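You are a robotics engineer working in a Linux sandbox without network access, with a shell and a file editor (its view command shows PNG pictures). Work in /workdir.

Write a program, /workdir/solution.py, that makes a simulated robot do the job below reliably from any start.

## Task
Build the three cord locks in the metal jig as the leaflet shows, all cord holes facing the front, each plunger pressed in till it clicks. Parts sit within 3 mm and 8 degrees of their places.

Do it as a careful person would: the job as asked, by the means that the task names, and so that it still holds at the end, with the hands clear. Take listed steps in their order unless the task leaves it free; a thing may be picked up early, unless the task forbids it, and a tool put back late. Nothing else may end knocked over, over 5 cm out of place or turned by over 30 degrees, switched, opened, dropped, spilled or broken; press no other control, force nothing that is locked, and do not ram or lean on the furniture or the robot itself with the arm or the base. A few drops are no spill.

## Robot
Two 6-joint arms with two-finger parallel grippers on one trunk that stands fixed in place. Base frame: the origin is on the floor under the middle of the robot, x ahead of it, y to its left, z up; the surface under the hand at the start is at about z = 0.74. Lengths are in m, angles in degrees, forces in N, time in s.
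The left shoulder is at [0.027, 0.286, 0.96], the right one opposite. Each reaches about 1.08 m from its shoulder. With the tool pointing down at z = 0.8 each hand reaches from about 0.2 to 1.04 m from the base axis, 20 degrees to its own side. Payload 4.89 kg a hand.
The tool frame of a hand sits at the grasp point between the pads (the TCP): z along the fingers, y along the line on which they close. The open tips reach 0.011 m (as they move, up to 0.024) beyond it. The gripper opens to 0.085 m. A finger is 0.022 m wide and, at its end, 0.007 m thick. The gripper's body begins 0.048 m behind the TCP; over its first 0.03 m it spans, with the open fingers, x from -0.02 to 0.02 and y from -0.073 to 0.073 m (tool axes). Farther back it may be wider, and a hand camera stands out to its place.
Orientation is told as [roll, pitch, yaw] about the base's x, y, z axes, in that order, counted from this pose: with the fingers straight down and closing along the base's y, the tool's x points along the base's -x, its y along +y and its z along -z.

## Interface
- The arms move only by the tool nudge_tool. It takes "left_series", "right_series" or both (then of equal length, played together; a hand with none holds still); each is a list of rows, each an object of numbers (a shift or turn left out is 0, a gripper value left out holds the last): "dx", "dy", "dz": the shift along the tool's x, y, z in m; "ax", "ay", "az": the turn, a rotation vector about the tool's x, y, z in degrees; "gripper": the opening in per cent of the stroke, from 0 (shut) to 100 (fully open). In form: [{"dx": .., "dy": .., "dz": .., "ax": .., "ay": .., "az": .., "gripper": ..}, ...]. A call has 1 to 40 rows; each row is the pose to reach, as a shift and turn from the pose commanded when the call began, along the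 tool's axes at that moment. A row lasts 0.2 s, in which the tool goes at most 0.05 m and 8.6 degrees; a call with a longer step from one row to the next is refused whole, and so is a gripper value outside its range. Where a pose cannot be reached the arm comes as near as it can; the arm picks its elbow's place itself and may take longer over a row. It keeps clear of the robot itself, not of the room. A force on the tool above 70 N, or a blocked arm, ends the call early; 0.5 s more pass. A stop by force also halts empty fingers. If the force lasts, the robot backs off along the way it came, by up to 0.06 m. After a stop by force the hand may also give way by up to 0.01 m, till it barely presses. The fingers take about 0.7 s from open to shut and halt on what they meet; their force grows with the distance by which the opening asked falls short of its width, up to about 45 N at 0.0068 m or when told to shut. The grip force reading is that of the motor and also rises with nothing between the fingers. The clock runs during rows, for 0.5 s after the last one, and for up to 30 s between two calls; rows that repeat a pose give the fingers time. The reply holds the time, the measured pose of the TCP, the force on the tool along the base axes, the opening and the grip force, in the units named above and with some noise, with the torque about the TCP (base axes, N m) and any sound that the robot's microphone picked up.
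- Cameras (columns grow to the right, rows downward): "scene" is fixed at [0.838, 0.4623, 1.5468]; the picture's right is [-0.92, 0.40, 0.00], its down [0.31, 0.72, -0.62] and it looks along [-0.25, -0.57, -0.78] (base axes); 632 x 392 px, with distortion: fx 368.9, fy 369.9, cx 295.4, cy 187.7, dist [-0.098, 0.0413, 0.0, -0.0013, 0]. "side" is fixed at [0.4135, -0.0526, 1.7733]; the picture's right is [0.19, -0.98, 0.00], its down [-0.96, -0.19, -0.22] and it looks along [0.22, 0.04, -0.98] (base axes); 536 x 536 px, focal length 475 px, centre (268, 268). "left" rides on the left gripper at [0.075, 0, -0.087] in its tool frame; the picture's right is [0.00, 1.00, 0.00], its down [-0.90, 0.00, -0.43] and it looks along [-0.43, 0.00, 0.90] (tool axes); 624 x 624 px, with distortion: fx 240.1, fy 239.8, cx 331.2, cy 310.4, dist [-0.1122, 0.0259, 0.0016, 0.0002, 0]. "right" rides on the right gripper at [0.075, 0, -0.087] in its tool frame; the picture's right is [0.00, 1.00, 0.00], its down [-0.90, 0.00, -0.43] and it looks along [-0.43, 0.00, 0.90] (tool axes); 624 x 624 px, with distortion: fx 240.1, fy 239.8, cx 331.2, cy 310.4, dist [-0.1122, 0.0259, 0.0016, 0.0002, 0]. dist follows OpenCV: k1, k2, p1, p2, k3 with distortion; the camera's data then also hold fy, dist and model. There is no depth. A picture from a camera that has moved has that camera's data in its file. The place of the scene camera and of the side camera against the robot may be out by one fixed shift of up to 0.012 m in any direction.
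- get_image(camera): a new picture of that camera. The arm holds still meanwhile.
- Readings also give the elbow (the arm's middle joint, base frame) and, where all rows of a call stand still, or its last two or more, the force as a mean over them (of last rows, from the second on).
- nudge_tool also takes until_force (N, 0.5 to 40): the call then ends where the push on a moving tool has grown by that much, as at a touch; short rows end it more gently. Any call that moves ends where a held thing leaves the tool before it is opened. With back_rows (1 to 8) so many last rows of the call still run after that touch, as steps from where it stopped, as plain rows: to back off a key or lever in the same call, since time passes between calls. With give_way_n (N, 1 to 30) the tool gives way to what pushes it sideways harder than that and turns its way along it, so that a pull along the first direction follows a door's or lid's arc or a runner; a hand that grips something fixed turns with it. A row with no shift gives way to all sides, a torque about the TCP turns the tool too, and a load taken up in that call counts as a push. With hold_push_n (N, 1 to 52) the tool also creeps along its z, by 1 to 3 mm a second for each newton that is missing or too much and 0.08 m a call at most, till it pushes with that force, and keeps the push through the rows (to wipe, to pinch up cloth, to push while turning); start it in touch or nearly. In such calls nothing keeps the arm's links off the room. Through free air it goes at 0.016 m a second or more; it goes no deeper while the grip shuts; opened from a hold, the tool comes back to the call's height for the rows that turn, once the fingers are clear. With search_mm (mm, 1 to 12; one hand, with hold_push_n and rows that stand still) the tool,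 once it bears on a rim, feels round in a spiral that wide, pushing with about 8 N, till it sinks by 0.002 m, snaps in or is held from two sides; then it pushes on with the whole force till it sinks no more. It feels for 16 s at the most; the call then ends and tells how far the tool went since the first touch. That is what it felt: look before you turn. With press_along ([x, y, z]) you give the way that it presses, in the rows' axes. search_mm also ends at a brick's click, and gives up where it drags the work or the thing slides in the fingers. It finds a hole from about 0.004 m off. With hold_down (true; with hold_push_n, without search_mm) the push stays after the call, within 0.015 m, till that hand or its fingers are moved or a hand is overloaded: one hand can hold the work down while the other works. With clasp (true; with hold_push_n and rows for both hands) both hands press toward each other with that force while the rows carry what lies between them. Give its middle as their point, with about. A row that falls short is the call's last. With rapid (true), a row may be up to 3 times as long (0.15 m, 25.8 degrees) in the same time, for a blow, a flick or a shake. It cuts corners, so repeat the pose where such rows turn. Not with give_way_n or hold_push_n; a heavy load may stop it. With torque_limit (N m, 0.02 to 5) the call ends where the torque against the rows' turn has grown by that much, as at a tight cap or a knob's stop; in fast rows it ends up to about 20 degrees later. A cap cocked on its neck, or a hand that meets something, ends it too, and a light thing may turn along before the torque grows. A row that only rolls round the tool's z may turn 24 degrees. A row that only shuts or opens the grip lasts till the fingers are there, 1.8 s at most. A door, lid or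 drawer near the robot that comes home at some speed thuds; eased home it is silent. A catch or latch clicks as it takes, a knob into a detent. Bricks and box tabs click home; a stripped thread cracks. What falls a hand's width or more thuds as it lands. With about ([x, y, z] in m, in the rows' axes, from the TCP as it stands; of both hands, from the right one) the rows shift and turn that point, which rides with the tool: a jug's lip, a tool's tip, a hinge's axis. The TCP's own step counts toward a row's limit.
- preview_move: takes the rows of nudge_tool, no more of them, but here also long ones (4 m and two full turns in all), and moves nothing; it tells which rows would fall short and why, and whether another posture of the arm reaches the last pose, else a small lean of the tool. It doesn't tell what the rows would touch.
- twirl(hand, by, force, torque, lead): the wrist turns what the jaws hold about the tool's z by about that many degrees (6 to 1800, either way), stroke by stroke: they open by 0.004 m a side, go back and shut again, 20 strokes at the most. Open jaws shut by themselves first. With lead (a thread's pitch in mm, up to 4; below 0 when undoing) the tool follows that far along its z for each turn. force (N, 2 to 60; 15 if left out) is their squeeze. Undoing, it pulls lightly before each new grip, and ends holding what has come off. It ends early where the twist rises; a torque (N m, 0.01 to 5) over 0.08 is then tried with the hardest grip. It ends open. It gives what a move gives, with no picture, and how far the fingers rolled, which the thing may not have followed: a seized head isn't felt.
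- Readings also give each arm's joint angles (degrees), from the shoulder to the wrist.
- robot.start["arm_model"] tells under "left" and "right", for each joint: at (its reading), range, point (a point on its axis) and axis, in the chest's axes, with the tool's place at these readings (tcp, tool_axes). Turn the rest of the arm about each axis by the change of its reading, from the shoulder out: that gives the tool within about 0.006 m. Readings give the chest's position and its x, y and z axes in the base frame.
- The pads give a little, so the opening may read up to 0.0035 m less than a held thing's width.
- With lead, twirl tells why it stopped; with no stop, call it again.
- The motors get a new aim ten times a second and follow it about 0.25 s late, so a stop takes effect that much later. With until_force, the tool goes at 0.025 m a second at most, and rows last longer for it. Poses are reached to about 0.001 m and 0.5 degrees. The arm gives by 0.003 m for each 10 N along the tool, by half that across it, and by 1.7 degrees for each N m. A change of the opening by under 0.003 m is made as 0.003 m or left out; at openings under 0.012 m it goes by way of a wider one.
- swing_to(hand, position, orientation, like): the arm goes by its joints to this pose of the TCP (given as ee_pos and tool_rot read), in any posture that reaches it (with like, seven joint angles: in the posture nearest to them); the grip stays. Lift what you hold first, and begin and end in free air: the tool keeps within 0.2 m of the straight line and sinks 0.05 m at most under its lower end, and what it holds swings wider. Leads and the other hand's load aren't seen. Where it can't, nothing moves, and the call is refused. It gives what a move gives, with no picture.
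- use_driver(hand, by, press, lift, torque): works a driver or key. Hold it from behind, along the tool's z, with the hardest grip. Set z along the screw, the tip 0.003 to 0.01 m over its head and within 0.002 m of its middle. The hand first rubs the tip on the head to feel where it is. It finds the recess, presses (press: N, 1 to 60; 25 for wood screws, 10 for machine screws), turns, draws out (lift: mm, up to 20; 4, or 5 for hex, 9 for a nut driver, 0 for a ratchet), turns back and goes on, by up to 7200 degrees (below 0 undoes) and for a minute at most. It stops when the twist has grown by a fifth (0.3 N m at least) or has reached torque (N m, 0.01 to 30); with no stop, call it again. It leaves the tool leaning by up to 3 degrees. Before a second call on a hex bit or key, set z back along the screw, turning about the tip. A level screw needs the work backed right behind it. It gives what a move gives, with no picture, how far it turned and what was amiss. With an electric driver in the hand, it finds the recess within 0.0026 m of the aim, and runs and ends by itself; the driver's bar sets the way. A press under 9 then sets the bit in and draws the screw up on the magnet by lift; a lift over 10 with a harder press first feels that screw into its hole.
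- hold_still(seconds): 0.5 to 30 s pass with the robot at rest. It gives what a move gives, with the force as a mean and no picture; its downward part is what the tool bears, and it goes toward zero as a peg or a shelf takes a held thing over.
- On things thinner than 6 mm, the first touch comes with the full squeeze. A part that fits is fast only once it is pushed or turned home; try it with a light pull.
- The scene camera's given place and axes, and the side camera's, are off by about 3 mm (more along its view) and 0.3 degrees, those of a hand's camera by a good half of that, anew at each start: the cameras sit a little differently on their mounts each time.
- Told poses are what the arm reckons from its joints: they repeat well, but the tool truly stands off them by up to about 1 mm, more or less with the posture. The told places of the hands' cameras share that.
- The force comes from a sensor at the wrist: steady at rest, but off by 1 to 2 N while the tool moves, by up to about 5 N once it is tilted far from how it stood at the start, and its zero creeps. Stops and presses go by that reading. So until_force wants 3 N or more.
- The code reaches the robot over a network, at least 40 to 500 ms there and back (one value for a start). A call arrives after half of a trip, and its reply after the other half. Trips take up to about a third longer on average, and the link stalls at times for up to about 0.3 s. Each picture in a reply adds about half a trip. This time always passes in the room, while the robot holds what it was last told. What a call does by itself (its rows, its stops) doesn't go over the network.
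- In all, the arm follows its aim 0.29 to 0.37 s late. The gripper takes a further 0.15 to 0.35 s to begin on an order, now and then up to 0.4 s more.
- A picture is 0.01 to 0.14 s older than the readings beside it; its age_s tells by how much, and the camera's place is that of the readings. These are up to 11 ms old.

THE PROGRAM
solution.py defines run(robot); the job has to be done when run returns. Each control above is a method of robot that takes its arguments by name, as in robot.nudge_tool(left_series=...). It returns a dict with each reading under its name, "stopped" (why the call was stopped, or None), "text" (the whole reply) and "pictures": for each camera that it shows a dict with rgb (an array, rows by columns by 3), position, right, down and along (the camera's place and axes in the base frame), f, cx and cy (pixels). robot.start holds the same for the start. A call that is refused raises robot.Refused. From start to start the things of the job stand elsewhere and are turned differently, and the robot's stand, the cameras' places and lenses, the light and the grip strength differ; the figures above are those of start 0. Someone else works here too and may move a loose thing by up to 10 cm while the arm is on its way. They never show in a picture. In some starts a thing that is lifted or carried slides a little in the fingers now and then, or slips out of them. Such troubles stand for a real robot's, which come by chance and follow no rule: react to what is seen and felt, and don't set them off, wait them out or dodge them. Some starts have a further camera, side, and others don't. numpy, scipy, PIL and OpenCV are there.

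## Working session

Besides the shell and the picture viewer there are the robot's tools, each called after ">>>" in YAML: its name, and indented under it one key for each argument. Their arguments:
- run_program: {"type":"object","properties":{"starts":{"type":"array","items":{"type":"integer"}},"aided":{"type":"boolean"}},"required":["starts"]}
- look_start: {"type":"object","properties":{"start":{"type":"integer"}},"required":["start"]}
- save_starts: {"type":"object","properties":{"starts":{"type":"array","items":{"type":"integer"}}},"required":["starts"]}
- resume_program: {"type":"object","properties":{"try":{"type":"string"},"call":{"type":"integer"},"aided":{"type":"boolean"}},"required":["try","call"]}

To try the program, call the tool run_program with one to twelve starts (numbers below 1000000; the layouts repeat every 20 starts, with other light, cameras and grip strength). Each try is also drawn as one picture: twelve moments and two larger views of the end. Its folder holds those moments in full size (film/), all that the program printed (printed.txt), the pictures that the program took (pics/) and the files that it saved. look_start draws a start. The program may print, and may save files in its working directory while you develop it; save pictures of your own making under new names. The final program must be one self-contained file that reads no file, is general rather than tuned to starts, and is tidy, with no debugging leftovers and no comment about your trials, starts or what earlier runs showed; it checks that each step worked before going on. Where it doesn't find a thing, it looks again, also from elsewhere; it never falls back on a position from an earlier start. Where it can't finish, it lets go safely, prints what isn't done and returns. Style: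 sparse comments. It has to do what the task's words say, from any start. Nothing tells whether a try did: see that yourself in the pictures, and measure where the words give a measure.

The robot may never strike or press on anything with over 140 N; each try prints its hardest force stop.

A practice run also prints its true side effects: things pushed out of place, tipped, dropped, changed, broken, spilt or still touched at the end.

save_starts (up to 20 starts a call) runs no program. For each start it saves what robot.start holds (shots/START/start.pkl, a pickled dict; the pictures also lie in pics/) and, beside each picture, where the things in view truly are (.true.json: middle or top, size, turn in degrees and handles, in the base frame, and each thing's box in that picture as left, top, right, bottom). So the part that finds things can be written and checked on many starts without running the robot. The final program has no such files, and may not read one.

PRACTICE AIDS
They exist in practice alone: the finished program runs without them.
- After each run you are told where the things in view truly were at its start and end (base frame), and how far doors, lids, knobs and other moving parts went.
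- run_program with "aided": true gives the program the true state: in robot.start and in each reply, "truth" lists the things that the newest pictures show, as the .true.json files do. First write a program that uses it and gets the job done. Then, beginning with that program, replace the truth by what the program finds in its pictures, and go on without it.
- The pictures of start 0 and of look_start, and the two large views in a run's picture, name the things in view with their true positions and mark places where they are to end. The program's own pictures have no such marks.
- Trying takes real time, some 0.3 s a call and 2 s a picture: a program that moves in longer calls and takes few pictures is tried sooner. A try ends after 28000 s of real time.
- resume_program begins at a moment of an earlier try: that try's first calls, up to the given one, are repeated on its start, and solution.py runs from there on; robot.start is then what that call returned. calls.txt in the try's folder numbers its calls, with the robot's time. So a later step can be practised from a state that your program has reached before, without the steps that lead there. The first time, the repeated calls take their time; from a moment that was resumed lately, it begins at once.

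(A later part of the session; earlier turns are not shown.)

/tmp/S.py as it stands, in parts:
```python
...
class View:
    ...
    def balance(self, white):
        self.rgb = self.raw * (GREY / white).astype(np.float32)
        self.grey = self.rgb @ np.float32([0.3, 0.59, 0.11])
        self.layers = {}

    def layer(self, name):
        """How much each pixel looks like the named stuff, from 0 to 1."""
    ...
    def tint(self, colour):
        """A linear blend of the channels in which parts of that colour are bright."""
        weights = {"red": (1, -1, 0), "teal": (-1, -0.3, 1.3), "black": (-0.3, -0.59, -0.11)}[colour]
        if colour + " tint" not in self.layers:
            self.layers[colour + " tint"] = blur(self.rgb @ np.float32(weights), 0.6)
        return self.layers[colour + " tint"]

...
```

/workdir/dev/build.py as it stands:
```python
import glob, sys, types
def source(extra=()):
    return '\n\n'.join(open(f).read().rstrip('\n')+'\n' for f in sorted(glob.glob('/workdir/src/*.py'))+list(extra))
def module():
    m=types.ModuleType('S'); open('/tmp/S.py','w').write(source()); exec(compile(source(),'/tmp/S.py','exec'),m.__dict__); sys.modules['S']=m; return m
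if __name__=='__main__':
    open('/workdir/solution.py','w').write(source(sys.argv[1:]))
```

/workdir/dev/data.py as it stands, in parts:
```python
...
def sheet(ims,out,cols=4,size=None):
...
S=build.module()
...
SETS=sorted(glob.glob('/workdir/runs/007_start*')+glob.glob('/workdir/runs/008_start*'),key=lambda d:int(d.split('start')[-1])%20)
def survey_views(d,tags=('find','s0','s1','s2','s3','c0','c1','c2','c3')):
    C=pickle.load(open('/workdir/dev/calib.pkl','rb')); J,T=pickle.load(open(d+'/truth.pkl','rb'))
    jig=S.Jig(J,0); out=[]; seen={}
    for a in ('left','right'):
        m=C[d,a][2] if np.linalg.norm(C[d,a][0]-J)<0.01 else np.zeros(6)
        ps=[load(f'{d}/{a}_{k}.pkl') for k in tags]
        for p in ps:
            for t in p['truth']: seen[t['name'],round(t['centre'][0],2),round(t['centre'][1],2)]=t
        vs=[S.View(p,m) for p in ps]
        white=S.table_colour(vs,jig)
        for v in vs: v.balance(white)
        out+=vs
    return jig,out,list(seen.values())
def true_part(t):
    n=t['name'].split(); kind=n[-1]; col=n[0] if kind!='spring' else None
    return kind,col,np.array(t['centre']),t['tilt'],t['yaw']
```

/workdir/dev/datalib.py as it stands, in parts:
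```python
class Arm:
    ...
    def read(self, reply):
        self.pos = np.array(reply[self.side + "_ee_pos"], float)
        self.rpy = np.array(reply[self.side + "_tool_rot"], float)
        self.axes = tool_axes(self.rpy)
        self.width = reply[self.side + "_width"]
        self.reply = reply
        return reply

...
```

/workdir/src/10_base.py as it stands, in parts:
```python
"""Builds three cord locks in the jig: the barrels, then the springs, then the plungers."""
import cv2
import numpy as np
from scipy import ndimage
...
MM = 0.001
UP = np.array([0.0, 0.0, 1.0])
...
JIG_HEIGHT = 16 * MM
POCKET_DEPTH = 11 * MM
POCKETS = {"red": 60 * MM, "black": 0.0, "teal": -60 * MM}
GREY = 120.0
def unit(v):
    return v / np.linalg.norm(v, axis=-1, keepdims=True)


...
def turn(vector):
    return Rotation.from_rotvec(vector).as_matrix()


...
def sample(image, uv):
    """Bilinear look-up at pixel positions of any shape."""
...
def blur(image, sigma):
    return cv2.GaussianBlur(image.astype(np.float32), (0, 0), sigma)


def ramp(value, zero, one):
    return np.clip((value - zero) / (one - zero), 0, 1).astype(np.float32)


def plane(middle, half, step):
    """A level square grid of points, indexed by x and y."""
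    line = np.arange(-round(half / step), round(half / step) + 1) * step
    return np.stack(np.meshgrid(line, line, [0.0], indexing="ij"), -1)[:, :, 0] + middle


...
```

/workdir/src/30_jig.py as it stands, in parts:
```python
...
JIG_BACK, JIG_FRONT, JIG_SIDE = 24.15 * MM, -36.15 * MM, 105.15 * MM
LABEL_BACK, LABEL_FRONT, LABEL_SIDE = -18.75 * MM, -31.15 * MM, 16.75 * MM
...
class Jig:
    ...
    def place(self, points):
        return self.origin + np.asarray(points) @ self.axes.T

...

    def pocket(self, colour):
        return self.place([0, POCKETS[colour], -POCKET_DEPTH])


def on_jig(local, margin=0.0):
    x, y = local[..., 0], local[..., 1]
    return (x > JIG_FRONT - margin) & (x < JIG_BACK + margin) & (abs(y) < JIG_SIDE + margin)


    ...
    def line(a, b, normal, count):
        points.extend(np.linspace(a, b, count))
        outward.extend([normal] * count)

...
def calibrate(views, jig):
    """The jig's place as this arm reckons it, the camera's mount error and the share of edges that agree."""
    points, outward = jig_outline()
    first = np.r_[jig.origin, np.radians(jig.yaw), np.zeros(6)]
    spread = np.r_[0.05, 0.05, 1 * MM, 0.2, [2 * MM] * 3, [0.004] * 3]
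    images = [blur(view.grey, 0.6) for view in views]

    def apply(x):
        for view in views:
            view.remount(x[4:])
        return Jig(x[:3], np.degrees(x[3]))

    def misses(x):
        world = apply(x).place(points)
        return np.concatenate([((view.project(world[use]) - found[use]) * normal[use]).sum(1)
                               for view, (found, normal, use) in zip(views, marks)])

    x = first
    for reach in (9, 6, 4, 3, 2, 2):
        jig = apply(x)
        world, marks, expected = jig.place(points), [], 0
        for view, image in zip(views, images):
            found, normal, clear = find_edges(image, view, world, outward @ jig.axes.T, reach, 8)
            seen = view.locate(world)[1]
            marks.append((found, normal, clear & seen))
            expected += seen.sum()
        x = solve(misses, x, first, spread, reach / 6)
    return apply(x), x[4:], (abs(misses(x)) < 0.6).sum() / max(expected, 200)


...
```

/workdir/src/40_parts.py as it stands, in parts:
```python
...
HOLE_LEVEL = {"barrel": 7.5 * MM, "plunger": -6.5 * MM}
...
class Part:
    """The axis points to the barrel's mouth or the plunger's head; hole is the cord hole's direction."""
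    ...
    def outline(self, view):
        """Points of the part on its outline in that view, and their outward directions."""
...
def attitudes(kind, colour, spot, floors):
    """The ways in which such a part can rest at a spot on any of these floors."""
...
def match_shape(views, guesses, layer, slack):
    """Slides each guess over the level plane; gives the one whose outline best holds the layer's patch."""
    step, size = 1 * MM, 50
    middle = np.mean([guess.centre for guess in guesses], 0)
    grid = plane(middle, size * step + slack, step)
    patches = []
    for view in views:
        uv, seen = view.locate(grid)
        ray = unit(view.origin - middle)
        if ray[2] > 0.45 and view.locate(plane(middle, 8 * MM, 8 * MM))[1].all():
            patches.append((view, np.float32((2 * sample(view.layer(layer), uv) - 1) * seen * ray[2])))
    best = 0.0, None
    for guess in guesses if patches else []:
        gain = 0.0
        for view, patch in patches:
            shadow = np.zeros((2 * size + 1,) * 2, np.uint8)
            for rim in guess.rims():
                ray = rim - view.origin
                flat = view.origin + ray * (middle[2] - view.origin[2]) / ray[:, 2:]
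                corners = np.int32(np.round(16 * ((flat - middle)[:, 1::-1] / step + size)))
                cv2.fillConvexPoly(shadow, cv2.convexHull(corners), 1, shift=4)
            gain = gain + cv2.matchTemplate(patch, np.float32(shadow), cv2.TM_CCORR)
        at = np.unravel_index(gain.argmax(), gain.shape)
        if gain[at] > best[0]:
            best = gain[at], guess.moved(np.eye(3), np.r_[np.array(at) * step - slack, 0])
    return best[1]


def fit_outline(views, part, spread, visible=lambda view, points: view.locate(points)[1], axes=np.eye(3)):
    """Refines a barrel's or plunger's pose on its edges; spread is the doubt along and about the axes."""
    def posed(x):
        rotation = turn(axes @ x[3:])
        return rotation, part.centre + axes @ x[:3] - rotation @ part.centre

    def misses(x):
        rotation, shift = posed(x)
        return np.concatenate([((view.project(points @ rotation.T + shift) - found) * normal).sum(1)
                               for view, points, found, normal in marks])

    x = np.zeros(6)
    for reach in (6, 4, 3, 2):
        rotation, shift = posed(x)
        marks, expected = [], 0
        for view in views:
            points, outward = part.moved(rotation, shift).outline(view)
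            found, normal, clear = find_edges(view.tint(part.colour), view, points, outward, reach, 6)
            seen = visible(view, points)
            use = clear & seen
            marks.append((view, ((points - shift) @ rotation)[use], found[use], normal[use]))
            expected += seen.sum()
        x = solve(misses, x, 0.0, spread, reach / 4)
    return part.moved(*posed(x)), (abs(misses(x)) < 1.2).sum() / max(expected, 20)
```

```bash
cd /workdir && cat > src/20_view.py <<'EOF'
# ---------------------------------------------------------------- pictures

class View:
    """A hand camera's picture with its place, corrected for the mount and the colour cast."""

    def __init__(self, picture, mount=np.zeros(6), white=None, jig=None):
        u, _, vt = np.linalg.svd(np.array([picture[k] for k in ("right", "down", "along")], float).T)
        self.told = np.array(picture["position"], float), u @ vt
        self.focal = np.array([picture["f"], picture.get("fy", picture["f"])])
        self.centre = np.array([picture["cx"], picture["cy"]])
        self.dist = np.array(picture.get("dist", np.zeros(5)), float)
        self.raw = np.asarray(picture["rgb"], np.float32)[..., :3]
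        if white is None:
            white = np.median(self.raw[:len(self.raw) // 2].reshape(-1, 3), 0)
        self.rgb = self.raw * np.float32(GREY / white)
        self.grey = self.rgb @ np.float32([0.3, 0.59, 0.11])
        self.jig = jig
        self.remount(mount)

    def remount(self, mount):
        origin, axes = self.told
        self.origin, self.axes = origin + axes @ mount[:3], axes @ turn(mount[3:])

    def slopes(self, points):
        q = (points - self.origin) @ self.axes
        depth = np.maximum(q[..., 2], 1e-4)
        return q[..., 0] / depth, q[..., 1] / depth

    def project(self, points):
        x, y = self.slopes(points)
        k1, k2, p1, p2, k3 = self.dist
        r = np.minimum(x * x + y * y, 4.0)
        gain = 1 + r * (k1 + r * (k2 + r * k3))
        bent = [x * gain + 2 * p1 * x * y + p2 * (r + 2 * x * x), y * gain + p1 * (r + 2 * y * y) + 2 * p2 * x * y]
        return np.stack(bent, -1) * self.focal + self.centre

    def locate(self, points):
        """Pixels of the points, and which of them are in the picture and clear of the open gripper."""
        x, y = self.slopes(points)
        uv = self.project(points)
        gripper = np.interp(abs(x), [0.3, 0.31, 0.55, 0.7, 1.1, 1.5], [0.6, 0.11, 0.16, 0.37, 0.44, 0.85])
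        framed = (abs(uv - np.array(self.grey.shape[::-1]) / 2) < len(self.grey) / 2 - 4).all(-1)
        return uv, framed & (y < gripper) & (x * x + y * y < 3.0)

    def cover(self, points):
        """The pixels under a convex solid."""
        mask = np.zeros(self.grey.shape, np.uint8)
        uv = np.clip(self.project(points), -2000, 2000)
        return cv2.fillConvexPoly(mask, cv2.convexHull(np.int32(np.round(uv))), 1) > 0

    @cached_property
    def layers(self):
        """How much each pixel looks like each kind of stuff, from 0 to 1."""
        soft = blur(self.rgb, 0.7)
        level = soft.mean(-1)
        warm, blue = ((soft[..., k] - soft[..., 1]) / (level + 6) for k in (0, 2))
        chroma = np.hypot(warm, blue)
        grain = blur(abs(blur(self.grey, 0.5) - blur(self.grey, 1.6)), 1.0) / blur(self.grey + 5, 4.0)
        layers = {"red": ramp(warm, 0.3, 0.75) * ramp(blue, -0.3, -0.15),
                  "teal": ramp(warm, -0.15, -0.4) * ramp(blue - 0.1 * warm, -0.02, 0.05),
                  "black": ramp(level, 92, 64) * ramp(chroma, 0.26, 0.14),
                  "wood": ramp(np.hypot(warm - 0.17, blue + 0.22), 0.17, 0.11),
                  "mat": ramp(np.hypot(warm + 0.3, blue + 0.11), 0.2, 0.14) * ramp(blue, -0.01, -0.04),
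                  "table": ramp(chroma, 0.16, 0.08) * ramp(level, 45, 60),
                  "lines": ramp(grain - np.median(grain), 0.008, 0.035)}
        for colour in POCKETS:
            label = self.cover(self.jig.box(LABEL_FRONT, LABEL_BACK, LABEL_SIDE, 0, POCKETS[colour], 1.5 * MM))
            layers[colour][label] *= 0.35
        solid = ndimage.binary_opening((chroma > 0.15) | (level < 62), np.ones((5, 5)))
        solid |= self.cover(self.jig.box(JIG_FRONT, JIG_BACK, JIG_SIDE, JIG_HEIGHT))
        layers["calm"] = np.float32(~ndimage.binary_dilation(solid, iterations=5))
        layers["wire"] = layers["lines"] * layers["calm"]
        return layers


def vote(views, names, points):
    """The mean of these layers over the views that see each point, and how many do."""
    total, count = 0.0, 0
    for view in views:
        uv, seen = view.locate(points)
        total = total + np.array([sample(view.layers[name], uv) for name in names]) * seen
        count = count + seen
    return *(total / np.maximum(count, 1)), count


def find_edges(image, view, points, outward, reach, least):
    """Looks across an expected outline for the nearest steep fall of the image."""
    uv = view.project(points)
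    along = view.project(points + 0.1 * MM * unit(np.cross(outward, points - view.origin))) - uv
    normal = unit(along[:, ::-1] * [1, -1])
    normal *= np.sign(((view.project(points + 0.1 * MM * outward) - uv) * normal).sum(1))[:, None]
    steps = np.arange(-reach - 1, reach + 1.01, 0.25)
    values = sample(image, uv[:, None] + steps[:, None] * normal[:, None])
    fall, steps = values[:, :-6] - values[:, 6:], steps[3:-3]
    best = (fall * np.exp(-0.5 * (steps / reach) ** 2))[:, 1:-1].argmax(1) + 1
    peak = fall[np.arange(len(uv)), best]
    weight = np.exp(-0.5 * (steps - steps[best, None]) ** 2) * np.maximum(fall - peak[:, None] / 2, 0)
    offset = (weight * steps).sum(1) / (weight.sum(1) + 1e-9)
    return uv + offset[:, None] * normal, normal, peak > least
EOF
python - <<'EOF'
def sub(f,a,b):
    s=open(f).read(); assert a in s,(f,a); open(f,'w').write(s.replace(a,b))
sub('/workdir/src/10_base.py','import cv2\n','from functools import cached_property\n\nimport cv2\n')
sub('/workdir/src/30_jig.py','''    def pocket(self''','''    def box(self, front, back, side, depth, y=0.0, margin=0.0):
        return self.place([(u, v, w) for u in (front - margin, back + margin)
                           for v in y + np.linspace(-1, 1, 5) * (side + margin) for w in (0, -depth)])

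    def pocket(self''')
sub('/workdir/src/40_parts.py','view.layer(layer)','view.layers[layer]')
sub('/workdir/src/40_parts.py','''    x = np.zeros(6)
''','''    blend = {"red": (1, -1, 0), "teal": (-1, -0.3, 1.3), "black": (-0.3, -0.59, -0.11)}[part.colour]
    images = [blur(view.rgb @ np.float32(blend), 0.6) for view in views]
    x = np.zeros(6)
''')
sub('/workdir/src/40_parts.py','''        for view in views:
            points, outward =''','''        for view, image in zip(views, images):
            points, outward =''')
sub('/workdir/src/40_parts.py','view.tint(part.colour)','image')
sub('/workdir/dev/data.py','''        for v in vs: v.balance(white)
        out+=vs''','''        out+=[S.View(p,m,white,jig) for p in ps]''')
EOF
cat > src/50_scene.py <<'EOF'
# ---------------------------------------------------------------- the scene

BLOCK_HEIGHT, CLUTTER_HEIGHT = 12 * MM, 32 * MM
LEAFLET_LEAN = np.radians(25)
CELL = 2.5 * MM


def disc(radius):
    return cv2.getStructuringElement(cv2.MORPH_ELLIPSE, (2 * round(radius / CELL) + 1,) * 2)


def grow(mask, radius):
    return cv2.dilate(np.uint8(mask), disc(radius)) > 0


def shrink(mask, radius):
    return ~grow(~mask, radius)


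def peaks(score, least, most):
    """Cells of the highest few tops, at least 2 cm apart."""
    score, found = score.copy(), []
    while score.max() > least and len(found) < most:
        at = np.unravel_index(score.argmax(), score.shape)
        found.append(at)
        cv2.circle(score, (int(at[1]), int(at[0])), round(0.02 / CELL), 0, -1)
    return found


class Scene:
    """What stands on the table: heights to keep clear of, and the loose parts."""

    def __init__(self, views, jig):
        self.jig = jig
        self.table = jig.origin[2] - JIG_HEIGHT
        self.grid = plane(jig.place([0, 0, -JIG_HEIGHT]), 0.47, CELL)
        local = jig.local(self.grid)
        table, mat, wood, lines, count = vote(views, ("table", "mat", "wood", "lines"), self.grid)
        block = vote(views, ["wood"], self.grid + BLOCK_HEIGHT * UP)[0] > 0.55
        self.block = grow(shrink(ndimage.binary_fill_holes(shrink(grow(block, 0.01), 0.01)), 0.012), 0.012)
        known = grow(self.block | (mat > 0.5), 0.012) | on_jig(local, 0.012)
        self.leaflet = self.behind_lines((lines > 0.45) & ~known & (local[..., 0] > 0.08))
        self.floor = self.table + np.maximum(self.block * BLOCK_HEIGHT, on_jig(local) * JIG_HEIGHT)
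        self.open = (count >= 2) & ~grow(self.leaflet, 8 * MM)
        self.parts = self.find_plastic(views) + self.find_springs(views)
        clutter = (table + mat + wood < 0.3) & ~self.block & ~on_jig(local, 0.01)
        for part in self.parts:
            clutter &= np.linalg.norm((self.grid - part.centre)[..., :2], axis=-1) > 0.024
        self.gaps = [(height, self.gap_to(mask)) for height, mask in (
            (BLOCK_HEIGHT, self.block), (JIG_HEIGHT, on_jig(local)), (CLUTTER_HEIGHT, shrink(clutter, CELL)))]
        self.leaflet_gap = self.gap_to(self.leaflet)

    @staticmethod
    def behind_lines(lines):
        """All that lies behind a long straight foot line across the table."""
        mask = np.zeros(lines.shape, np.uint8)
        for slope in np.arange(-14, 15):
            stick = cv2.line(np.zeros((29, 45), np.uint8), (0, 14 - slope), (44, 14 + slope), 1)
            mask |= cv2.morphologyEx(np.uint8(lines), cv2.MORPH_OPEN, stick, borderValue=0)
        for row in range(1, len(mask)):
            mask[row] |= ndimage.maximum_filter1d(mask[row - 1], 1 if row % 5 else 3)
        return mask > 0

    @staticmethod
    def gap_to(mask):
        return np.minimum(cv2.distanceTransform(np.uint8(~mask), cv2.DIST_L2, 5), 1000) * CELL

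    def at(self, image, points):
        return sample(np.float32(image), ((points - self.grid[0, 0]) / CELL)[..., 1::-1])

    def floors(self, spot):
        """The levels on which a part near this spot may rest."""
        near = self.at(self.floor - self.table, plane(spot, 0.015, 0.005))
        levels = [0.0] * int(near.min() < 1 * MM)
        if near.max() > 14 * MM:
            levels += [JIG_HEIGHT - POCKET_DEPTH, JIG_HEIGHT]
        elif near.max() > 1 * MM:
            levels += [BLOCK_HEIGHT - 4 * MM, BLOCK_HEIGHT]
        return self.table + np.array(levels)

    def find_plastic(self, views):
        votes = np.max([vote(views, POCKETS, self.grid + h * UP)[:3] for h in (0.01, 0.02, 0.03)], 0)
        parts = []
        for colour, share in zip(POCKETS, votes):
            score = (blur(share, 1.5) - 0.8 * blur(share, 10)) * self.open
            for cell in peaks(score, 0.22, 5):
                spot = self.grid[cell]
                guesses = [g for kind in HOLE_LEVEL for g in attitudes(kind, colour, spot, self.floors(spot))]
                part = match_shape(views, guesses, colour, 14 * MM)
                if part and distinct(views, part, colour) > 0.5 and not self.near(part.centre, 0.018, parts):
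                    parts.append(part)
        return parts

    def find_springs(self, views):
        wire, calm, count = vote(views, ("wire", "calm"), self.grid + 7 * MM * UP)
        share = wire * count / (calm * count + 0.7)
        score = (blur(share, 1.2) - blur(share, 6)) * self.open
        self.dbg = score
        return [Part("spring", None, self.grid[cell] + 7 * MM * UP) for cell in peaks(score, 0.15, 6)]

    def near(self, spot, reach, parts=None):
        return [part for part in (self.parts if parts is None else parts)
                if np.linalg.norm((part.centre - spot)[:2]) < reach]
EOF
cat >> src/40_parts.py <<'EOF'


def distinct(views, part, layer):
    """By how much the layer is stronger within the part's outline than round it; the median over the views."""
    scores = []
    for view in views:
        if view.locate(plane(part.centre, 8 * MM, 8 * MM))[1].all():
            points, outward = part.outline(view)
            inside, outside = (sample(view.layers[layer], view.project(points + gap * MM * outward)) for gap in (-2.5, 4))
            scores.append(inside.mean() - outside.mean())
    return np.median(scores) if scores else 0.0
EOF
cat > /tmp/a.py <<'EOF'
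import sys; sys.path.insert(0,'dev')
from data import *
import time
ims=[]
for d in SETS:
    jig,vs,T=survey_views(d,('find','s0','s1','s2','s3','c0','c3'))
    t0=time.time(); sc=S.Scene(vs,jig); t1=time.time()-t0
    msg=[]; left=list(sc.parts); ok=[]
    for t in T:
        if 'cord' not in t['name']: continue
        kind,col,c,tilt,yaw=true_part(t)
        m=[p for p in left if np.linalg.norm((p.centre-c)[:2])<0.008 and p.kind==kind and p.colour==col]
        if m:
            left.remove(m[0]); ok.append(S.distinct(vs,m[0],col) if col else float(sc.at(sc.dbg,c)))
            if col and abs(m[0].tilt-tilt)>10: msg.append(('tilt',t['name']))
        else: msg.append(('MISS',t['name'],c))
    print(d[-2:],'%.1fs'%t1,np.array(ok),msg,[(p.name,(p.centre-jig.origin).round(2),round(float(S.distinct(vs,p,p.colour) if p.colour else sc.at(sc.dbg,p.centre)),2)) for p in left])
    im=np.dstack([sc.leaflet*120+(sc.gaps[2][1]==0)*135,(sc.floor-sc.table)*12000,sc.open*60+np.clip(sc.dbg,0,1)*500]).clip(0,255).astype('u1').copy()
    for p in sc.parts: cv2.circle(im,tuple(int(k) for k in ((p.centre-sc.grid[0,0])/S.CELL)[1::-1]),5,(255,255,255))
    ims.append(im[::-1,::-1])
sheet(ims,'v/a.png',5)
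EOF
python /tmp/a.py
```

```text
20 6.0s [0.99 0.72 0.88 0.7  0.99 0.69 0.93 0.68 0.67] [] [('spring', array([ 0.27, -0.42, -0.01]), 0.43), ('spring', array([ 0.28, -0.38, -0.01]), 0.41), ('spring', array([ 0.22, -0.38, -0.01]), 0.4)]
21 5.9s [0.98 0.58 0.87 0.69 0.96 0.65 0.86 0.55 0.58] [] [('spring', array([ 0.29, -0.38, -0.01]), 0.42), ('spring', array([ 0.22, -0.38, -0.01]), 0.4), ('spring', array([ 0.22, -0.47, -0.01]), 0.39)]
22 4.7s [0.95 0.68 0.78 0.68 0.98 0.66 0.9  0.67 0.68] [] [('spring', array([ 0.33, -0.38, -0.01]), 0.46), ('spring', array([ 0.22, -0.38, -0.01]), 0.46), ('spring', array([ 0.35, -0.38, -0.01]), 0.44)]
43 5.2s [0.97 0.62 0.89 0.57 0.95 0.64 0.78 0.52 0.51] [] [('spring', array([ 0.22, -0.38, -0.01]), 0.45), ('spring', array([ 0.22, -0.46, -0.01]), 0.41), ('spring', array([-0.38, -0.14, -0.01]), 0.4)]
24 4.9s [0.95 0.66 0.87 0.71 0.96 0.7  0.96 0.73 0.66] [] [('spring', array([ 0.22, -0.38, -0.01]), 0.45), ('spring', array([ 0.32, -0.38, -0.01]), 0.44), ('spring', array([ 0.28, -0.38, -0.01]), 0.44)]
25 5.6s [1.   0.71 0.65 0.7  0.71 0.92 0.63 0.69] [('MISS', 'teal cord lock barrel', array([ 0.52, -0.05,  0.76]))] [('teal plunger', array([-0.08, -0.02, -0.  ]), 0.96), ('spring', array([ 0.22, -0.38, -0.01]), 0.45), ('spring', array([ 0.22, -0.46, -0.01]), 0.44), ('spring', array([ 0.4 , -0.44, -0.01]), 0.44)]
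26 5.1s [0.98 0.67 0.74 0.65 0.98 0.59 0.85 0.69 0.55] [] [('spring', array([ 0.22, -0.38, -0.01]), 0.45), ('spring', array([ 0.22, -0.47, -0.01]), 0.44), ('spring', array([-0.4 ,  0.04, -0.01]), 0.43)]
27 5.3s [0.99 0.63 0.89 0.7  0.96 0.58 0.8  0.67 0.67] [] [('spring', array([ 0.22, -0.43, -0.01]), 0.46), ('spring', array([ 0.22, -0.46, -0.01]), 0.45), ('spring', array([ 0.22, -0.38, -0.01]), 0.44)]
28 5.1s [0.99 0.63 0.81 0.67 0.96 0.67 0.84 0.6  0.7 ] [] [('spring', array([-0.07,  0.18, -0.01]), 0.46), ('spring', array([ 0.22, -0.38, -0.01]), 0.45), ('spring', array([ 0.22, -0.43, -0.01]), 0.42)]
29 5.8s [0.98 0.71 0.83 0.6  0.94 0.66 0.94 0.65 0.69] [] [('spring', array([ 0.22, -0.38, -0.01]), 0.46), ('spring', array([ 0.22, -0.47, -0.01]), 0.44), ('spring', array([ 0.22, -0.44, -0.01]), 0.41)]
30 5.2s [1.   0.71 0.82 0.65 0.99 0.65 0.96 0.62 0.83] [] [('spring', array([ 0.22, -0.38, -0.01]), 0.42), ('spring', array([ 0.3 , -0.38, -0.01]), 0.42), ('spring', array([ 0.35, -0.38, -0.01]), 0.41)]
31 5.6s [1.   0.69 0.84 0.71 1.   0.7  0.99 0.77 0.77] [] [('spring', array([ 0.22, -0.38, -0.01]), 0.45), ('spring', array([ 0.29, -0.38, -0.01]), 0.42), ('spring', array([ 0.32, -0.38, -0.01]), 0.39)]
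32 4.5s [0.99 0.69 0.91 0.73 0.99 0.61 0.83 0.65 0.54] [] [('spring', array([ 0.31, -0.38, -0.01]), 0.46), ('spring', array([ 0.22, -0.43, -0.01]), 0.46), ('spring', array([ 0.22, -0.38, -0.01]), 0.46)]
33 4.8s [1.   0.71 0.89 0.68 0.92 0.72 0.9  0.7  0.67] [] [('spring', array([ 0.22, -0.38, -0.01]), 0.45), ('spring', array([ 0.29, -0.38, -0.01]), 0.45), ('spring', array([ 0.22, -0.47, -0.01]), 0.43)]
54 6.0s [0.98 0.73 0.94 0.64 0.99 0.66 0.79 0.65 0.53] [] [('spring', array([ 0.22, -0.38, -0.01]), 0.45), ('spring', array([ 0.22, -0.41, -0.01]), 0.42), ('spring', array([ 0.22, -0.43, -0.01]), 0.4)]
35 4.6s [0.96 0.65 0.68 1.   0.7  0.95 0.79 0.75] [('MISS', 'black cord lock barrel', array([0.73, 0.17, 0.75]))] [('spring', array([-0.  ,  0.25, -0.01]), 0.48), ('spring', array([-0.02,  0.27, -0.01]), 0.48), ('spring', array([ 0.22, -0.38, -0.01]), 0.44)]
36 5.5s [0.99 0.67 0.88 0.6  0.96 0.68 0.79 0.64 0.69] [] [('spring', array([ 0.31, -0.38, -0.01]), 0.43), ('spring', array([ 0.22, -0.38, -0.01]), 0.43), ('spring', array([ 0.22, -0.42, -0.01]), 0.39)]
37 5.1s [0.98 0.7  0.9  0.69 0.99 0.67 0.9  0.63 0.64] [] [('spring', array([-0.39, -0.01, -0.01]), 0.42), ('spring', array([ 0.29, -0.38, -0.01]), 0.42), ('spring', array([ 0.33, -0.38, -0.01]), 0.42)]
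38 5.2s [0.96 0.71 0.89 0.67 0.9  0.7  0.86 0.66 0.64] [] [('spring', array([ 0.42,  0.4 , -0.01]), 0.44), ('spring', array([ 0.3 , -0.38, -0.01]), 0.44), ('spring', array([ 0.22, -0.47, -0.01]), 0.44)]
39 5.8s [1.   0.64 0.86 0.72 0.94 0.53 0.87 0.66 0.63] [] [('spring', array([ 0.22, -0.38, -0.01]), 0.43), ('spring', array([ 0.22, -0.42, -0.01]), 0.41), ('spring', array([ 0.22, -0.46, -0.01]), 0.39)]
```

View /workdir/v/a.png

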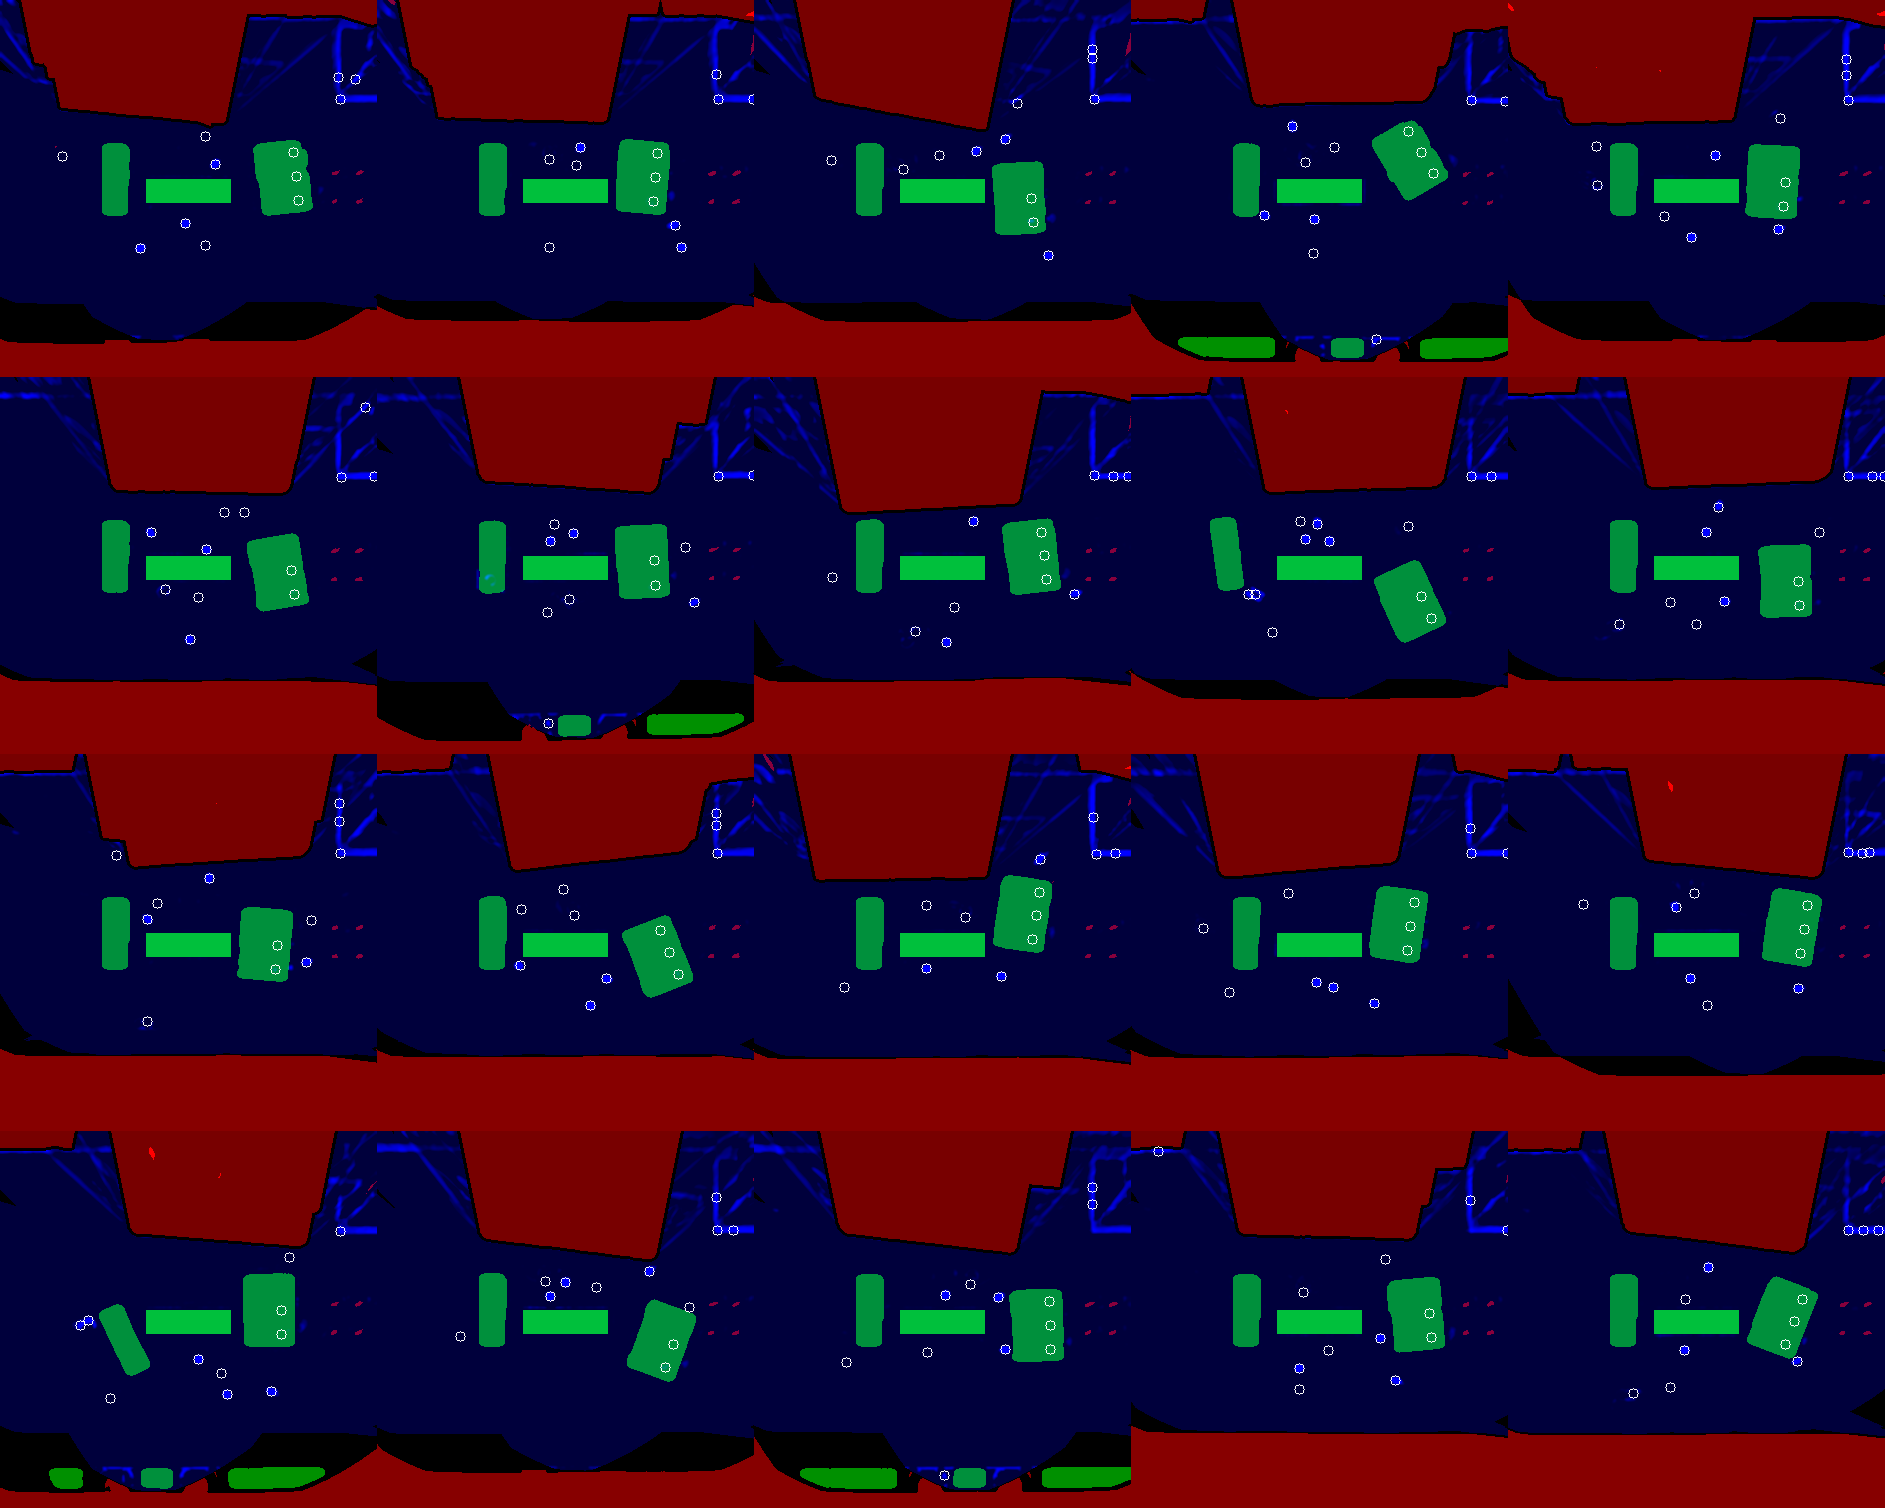

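```bash
cd /workdir && cat >> dev/data.py <<'EOF'
def crop(v,c,half=0.035,size=160,layer=None,parts=(),gamma=0.8):
    uv=v.project(np.array(c)); h=max(8,int(half*240/np.linalg.norm(v.origin-c)))
    src=v.rgb if layer is None else np.dstack([v.layers[layer]*255]*3)
    k=size/(2*h); M=np.array([[-k,0,size/2+k*uv[0]],[0,-k,size/2+k*uv[1]]])
    im=cv2.warpAffine(np.float32(src),M,(size,size),flags=cv2.INTER_CUBIC)
    im=(255*(np.clip(im,0,255)/255)**gamma).astype('u1').copy()
    for p in parts:
        P=p.outline(v)[0] if hasattr(p,'outline') else p
        for q in v.project(P)@M[:,:2].T+M[:,2]: cv2.circle(im,(int(round(q[0])),int(round(q[1]))),0,(255,255,0))
    return im
EOF
cat > /tmp/a.py <<'EOF'
import sys; sys.path.insert(0,'dev')
from data import *
ims=[]
for d,name,col in ((SETS[15],'black cord lock barrel','black'),(SETS[5],'teal cord lock barrel','teal'),(SETS[1],'black cord lock plunger','black')):
    jig,vs,T=survey_views(d,('find','s0','s1','s2','s3','c0','c3'))
    ts=[t for t in T if t['name']==name]; print(ts)
    c=np.array(ts[0]['centre']); use=[v for v in vs if v.locate(c)[1]][:8]; use+=use[:1]*(8-len(use))
    ims+=[crop(v,c) for v in use]+[crop(v,c,layer=col) for v in use]
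sheet(ims,'v/a.png',8)
EOF
python /tmp/a.py
```

```text
[{'name': 'black cord lock barrel', 'centre': [0.728, 0.173, 0.75], 'size': [0.022, 0.021, 0.033], 'yaw': -148.0, 'tilt': 90, 'foot_top_z': [0.736, 0.765]}]
[{'name': 'teal cord lock barrel', 'centre': [0.517, -0.053, 0.756], 'size': [0.022, 0.021, 0.033], 'yaw': -73.0, 'tilt': 0, 'foot_top_z': [0.74, 0.773]}]
[{'name': 'black cord lock plunger', 'centre': [0.614, -0.249, 0.763], 'size': [0.02, 0.02, 0.03], 'yaw': -95.0, 'tilt': 0, 'foot_top_z': [0.748, 0.778]}]
```

View /workdir/v/a.png

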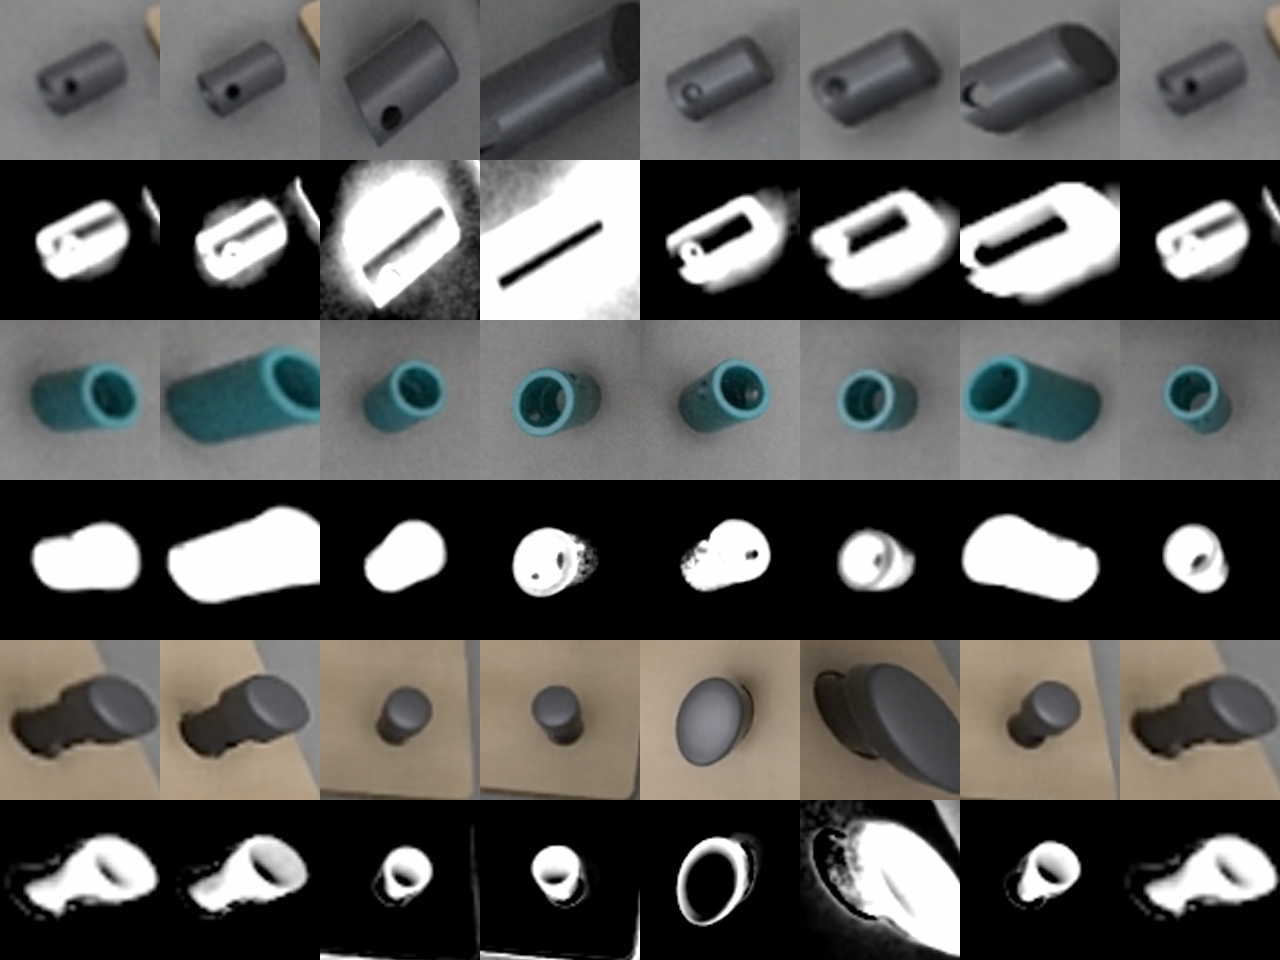

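```bash
cd /workdir && cat > dev/ed.py <<'EOF'
import glob
def sub(n,a,b,count=1):
    f=glob.glob(f'/workdir/src/{n}*.py')[0] if len(str(n))<=2 else n
    s=open(f).read(); assert s.count(a)>=1,(f,a); assert count!=1 or s.count(a)==1,('many',f,a); open(f,'w').write(s.replace(a,b))
def between(n,a,b,new):
    """replace from the start of a up to (not including) b; b=None: to the end"""
    f=glob.glob(f'/workdir/src/{n}*.py')[0]; s=open(f).read(); i=s.index(a); j=len(s) if b is None else s.index(b,i+1); open(f,'w').write(s[:i]+new+s[j:])
EOF
python - <<'EOF'
import sys; sys.path.insert(0,'/workdir/dev')
from ed import *
between(20,'        grain = blur(abs','        for colour in POCKETS','''        grain = blur(abs(blur(self.grey, 0.5) - blur(self.grey, 1.6)), 1.0) / blur(self.grey + 5, 4.0)
        light = 0.75 * GREY
        for _ in range(2):
            table = (chroma < 0.1) & (level > 0.82 * light) & (level < 1.3 * GREY)
            light = (haze(level * table) + 0.02 * GREY) / (haze(table) + 0.02)
        black = ramp(level / light, 0.8, 0.6) * ramp(chroma * (level + 6), 20, 13)
        regions, _ = ndimage.label(black < 0.4)
        gleams = np.bincount(regions.ravel())[regions] < 1200
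        layers = {"red": ramp(warm, 0.3, 0.7) * ramp(blue, -0.3, -0.15),
                  "teal": ramp(warm, -0.12, -0.32) * ramp(blue - 0.15 * warm, -0.04, 0.01),
                  "black": np.maximum(black, gleams & (regions > 0) & (chroma < 0.15)),
                  "wood": ramp(np.hypot(warm - 0.17, blue + 0.22), 0.17, 0.11),
                  "mat": ramp(np.hypot(warm + 0.3, blue + 0.11), 0.2, 0.14) * ramp(blue, -0.01, -0.04),
                  "table": ramp(chroma, 0.16, 0.08) * ramp(level, 45, 60),
                  "lines": ramp(grain - np.median(grain), 0.008, 0.035)}
''')
sub(20,'(chroma > 0.15) | (level < 62)','(chroma > 0.15) | (level < 0.5 * light)')
sub(10,'def ramp','''def haze(image):
    return cv2.blur(cv2.blur(np.float32(image), (61, 61)), (61, 61))


def ramp''')
sub(50,'0.47, CELL)','0.52, CELL)[60:-40]')
between(50,'        score = (blur(share, 1.2)','        self.dbg','''        ring = disc(0.024) - np.pad(disc(0.017), 3)
        share = blur(share, 1.2)
        score = (share - 0.8 * cv2.dilate(share, ring)) * self.open
''')
sub(50,'for cell in peaks(score, 0.15, 6)]','for cell in peaks(score, 0.25, 6)\n                if not self.near(self.grid[cell], 0.018, plastic)]')
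sub(50,'def find_springs(self, views)','def find_springs(self, views, plastic)')
sub(50,'self.parts = self.find_plastic(views) + self.find_springs(views)','self.parts = self.find_plastic(views)\n        self.parts += self.find_springs(views, self.parts)')
EOF
cat > dev/t_survey.py <<'EOF'
import sys; sys.path.insert(0,'dev')
from data import *
import time
ims=[]
for d in SETS:
    jig,vs,T=survey_views(d,tuple(sys.argv[1:]) or ('find','s0','s1','s2','s3','c0','c3'))
    t0=time.time(); sc=S.Scene(vs,jig); t1=time.time()-t0
    msg=[]; left=list(sc.parts); ok=[]
    for t in T:
        if 'cord' not in t['name']: continue
        kind,col,c,tilt,yaw=true_part(t)
        m=[p for p in left if np.linalg.norm((p.centre-c)[:2])<0.008 and p.kind==kind and p.colour==col]
        if m:
            left.remove(m[0]); ok.append(S.distinct(vs,m[0],col) if col else float(sc.at(sc.dbg,c)))
            if col and abs(m[0].tilt-tilt)>10: msg.append(('tilt',t['name']))
        else: msg.append(('MISS',t['name'],c))
    print(d[-2:],'%.1fs'%t1,np.array(ok),msg,[(p.name,(p.centre-jig.origin).round(2),round(float(S.distinct(vs,p,p.colour) if p.colour else sc.at(sc.dbg,p.centre)),2)) for p in left])
    im=np.dstack([sc.leaflet*120+(sc.gaps[2][1]==0)*135,(sc.floor-sc.table)*12000,sc.open*60+np.clip(sc.dbg,0,1)*500]).clip(0,255).astype('u1').copy()
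    for p in sc.parts: cv2.circle(im,tuple(int(k) for k in ((p.centre-sc.grid[0,0])/S.CELL)[1::-1]),5,(255,255,255))
    ims.append(im[::-1,::-1])
sheet(ims,'v/a.png',5,300)
EOF
python dev/t_survey.py
```

```text
20 5.3s [1.   0.89 0.95 0.82 1.   0.85 0.94 0.93 0.75] [] [('spring', array([ 0.19, -0.52, -0.01]), 0.45)]
21 5.3s [0.99 0.79 0.95 0.81 1.   0.72 0.88 0.93 0.73] [] [('spring', array([ 0.18, -0.52, -0.01]), 0.56)]
22 4.9s [0.97 0.74 0.95 0.74 0.99 0.79 0.92 0.8  0.82] [] [('spring', array([ 0.18, -0.52, -0.01]), 0.48), ('spring', array([ 0.13, -0.52, -0.01]), 0.27)]
43 4.8s [0.98 0.67 0.95 0.68 0.98 0.78 0.82 0.84 0.59] [] [('spring', array([ 0.18, -0.52, -0.01]), 0.41), ('spring', array([ 0.42,  0.32, -0.01]), 0.26)]
24 4.5s [0.96 0.77 0.89 0.88 0.98 0.84 0.97 0.9  0.8 ] [] [('spring', array([ 0.18, -0.52, -0.01]), 0.5)]
25 5.8s [1.   0.85 0.68 0.86 0.98 0.86 0.93 0.97 0.82] [] [('spring', array([ 0.18, -0.52, -0.01]), 0.57)]
26 4.9s [0.99 0.81 0.84 0.78 1.   0.64 0.86 0.84 0.68] [] []
27 5.3s [1.   0.75 0.9  0.84 1.   0.65 0.81 0.86 0.73] [] [('spring', array([ 0.18, -0.52, -0.01]), 0.52)]
28 4.6s [0.99 0.76 0.78 0.83 0.99 0.82 0.87 0.75 0.84] [] [('spring', array([ 0.18, -0.52, -0.01]), 0.45), ('spring', array([-0.12, -0.32, -0.01]), 0.27)]
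29 4.9s [0.99 0.86 0.87 0.7  0.99 0.77 0.95 0.75 0.81] [] [('spring', array([ 0.13, -0.52, -0.01]), 0.49), ('spring', array([ 0.18, -0.51, -0.01]), 0.42)]
30 3.9s [1.   0.83 0.87 0.74 1.   0.75 0.97 0.98 0.94] [] [('spring', array([ 0.18, -0.51, -0.01]), 0.47), ('spring', array([-0.06, -0.26, -0.01]), 0.27), ('spring', array([ 0.14, -0.52, -0.01]), 0.27)]
31 5.0s [1.   0.86 0.93 0.89 1.   0.88 0.99 0.94 0.91] [] [('spring', array([ 0.19, -0.52, -0.01]), 0.59), ('spring', array([-0.07, -0.32, -0.01]), 0.41), ('spring', array([ 0.13, -0.52, -0.01]), 0.32)]
32 4.5s [1.   0.84 0.96 0.87 1.   0.57 0.85 0.87 0.66] [] [('spring', array([ 0.19, -0.52, -0.01]), 0.53), ('spring', array([ 0.13, -0.52, -0.01]), 0.38), ('spring', array([ 0.42,  0.44, -0.01]), 0.26)]
33 4.6s [1.   0.85 0.93 0.82 0.99 0.83 0.91 0.93 0.85] [] [('spring', array([ 0.18, -0.52, -0.01]), 0.48), ('spring', array([ 0.42,  0.4 , -0.01]), 0.33)]
54 5.3s [0.98 0.89 0.98 0.74 1.   0.77 0.8  0.78 0.66] [] [('spring', array([ 0.18, -0.52, -0.01]), 0.4), ('spring', array([ 0.42,  0.4 , -0.01]), 0.27)]
35 4.4s [0.98 0.7  0.81 0.81 1.   0.86 0.97 0.8  0.83] [] []
36 4.9s [0.99 0.8  0.98 0.47 0.99 0.8  0.82 0.8  0.76] [] [('spring', array([ 0.18, -0.52, -0.01]), 0.42)]
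37 4.8s [0.99 0.85 0.97 0.79 1.   0.82 0.91 0.94 0.75] [] [('spring', array([ 0.19, -0.52, -0.01]), 0.43), ('spring', array([ 0.42,  0.41, -0.01]), 0.39), ('spring', array([-0.06, -0.3 , -0.01]), 0.26)]
38 5.4s [0.98 0.87 0.94 0.71 0.96 0.86 0.87 0.85 0.79] [] [('spring', array([ 0.19, -0.52, -0.01]), 0.54)]
39 5.2s [1.   0.74 0.9  0.89 0.99 0.64 0.88 0.94 0.74] [] [('spring', array([ 0.19, -0.52, -0.01]), 0.49)]
```

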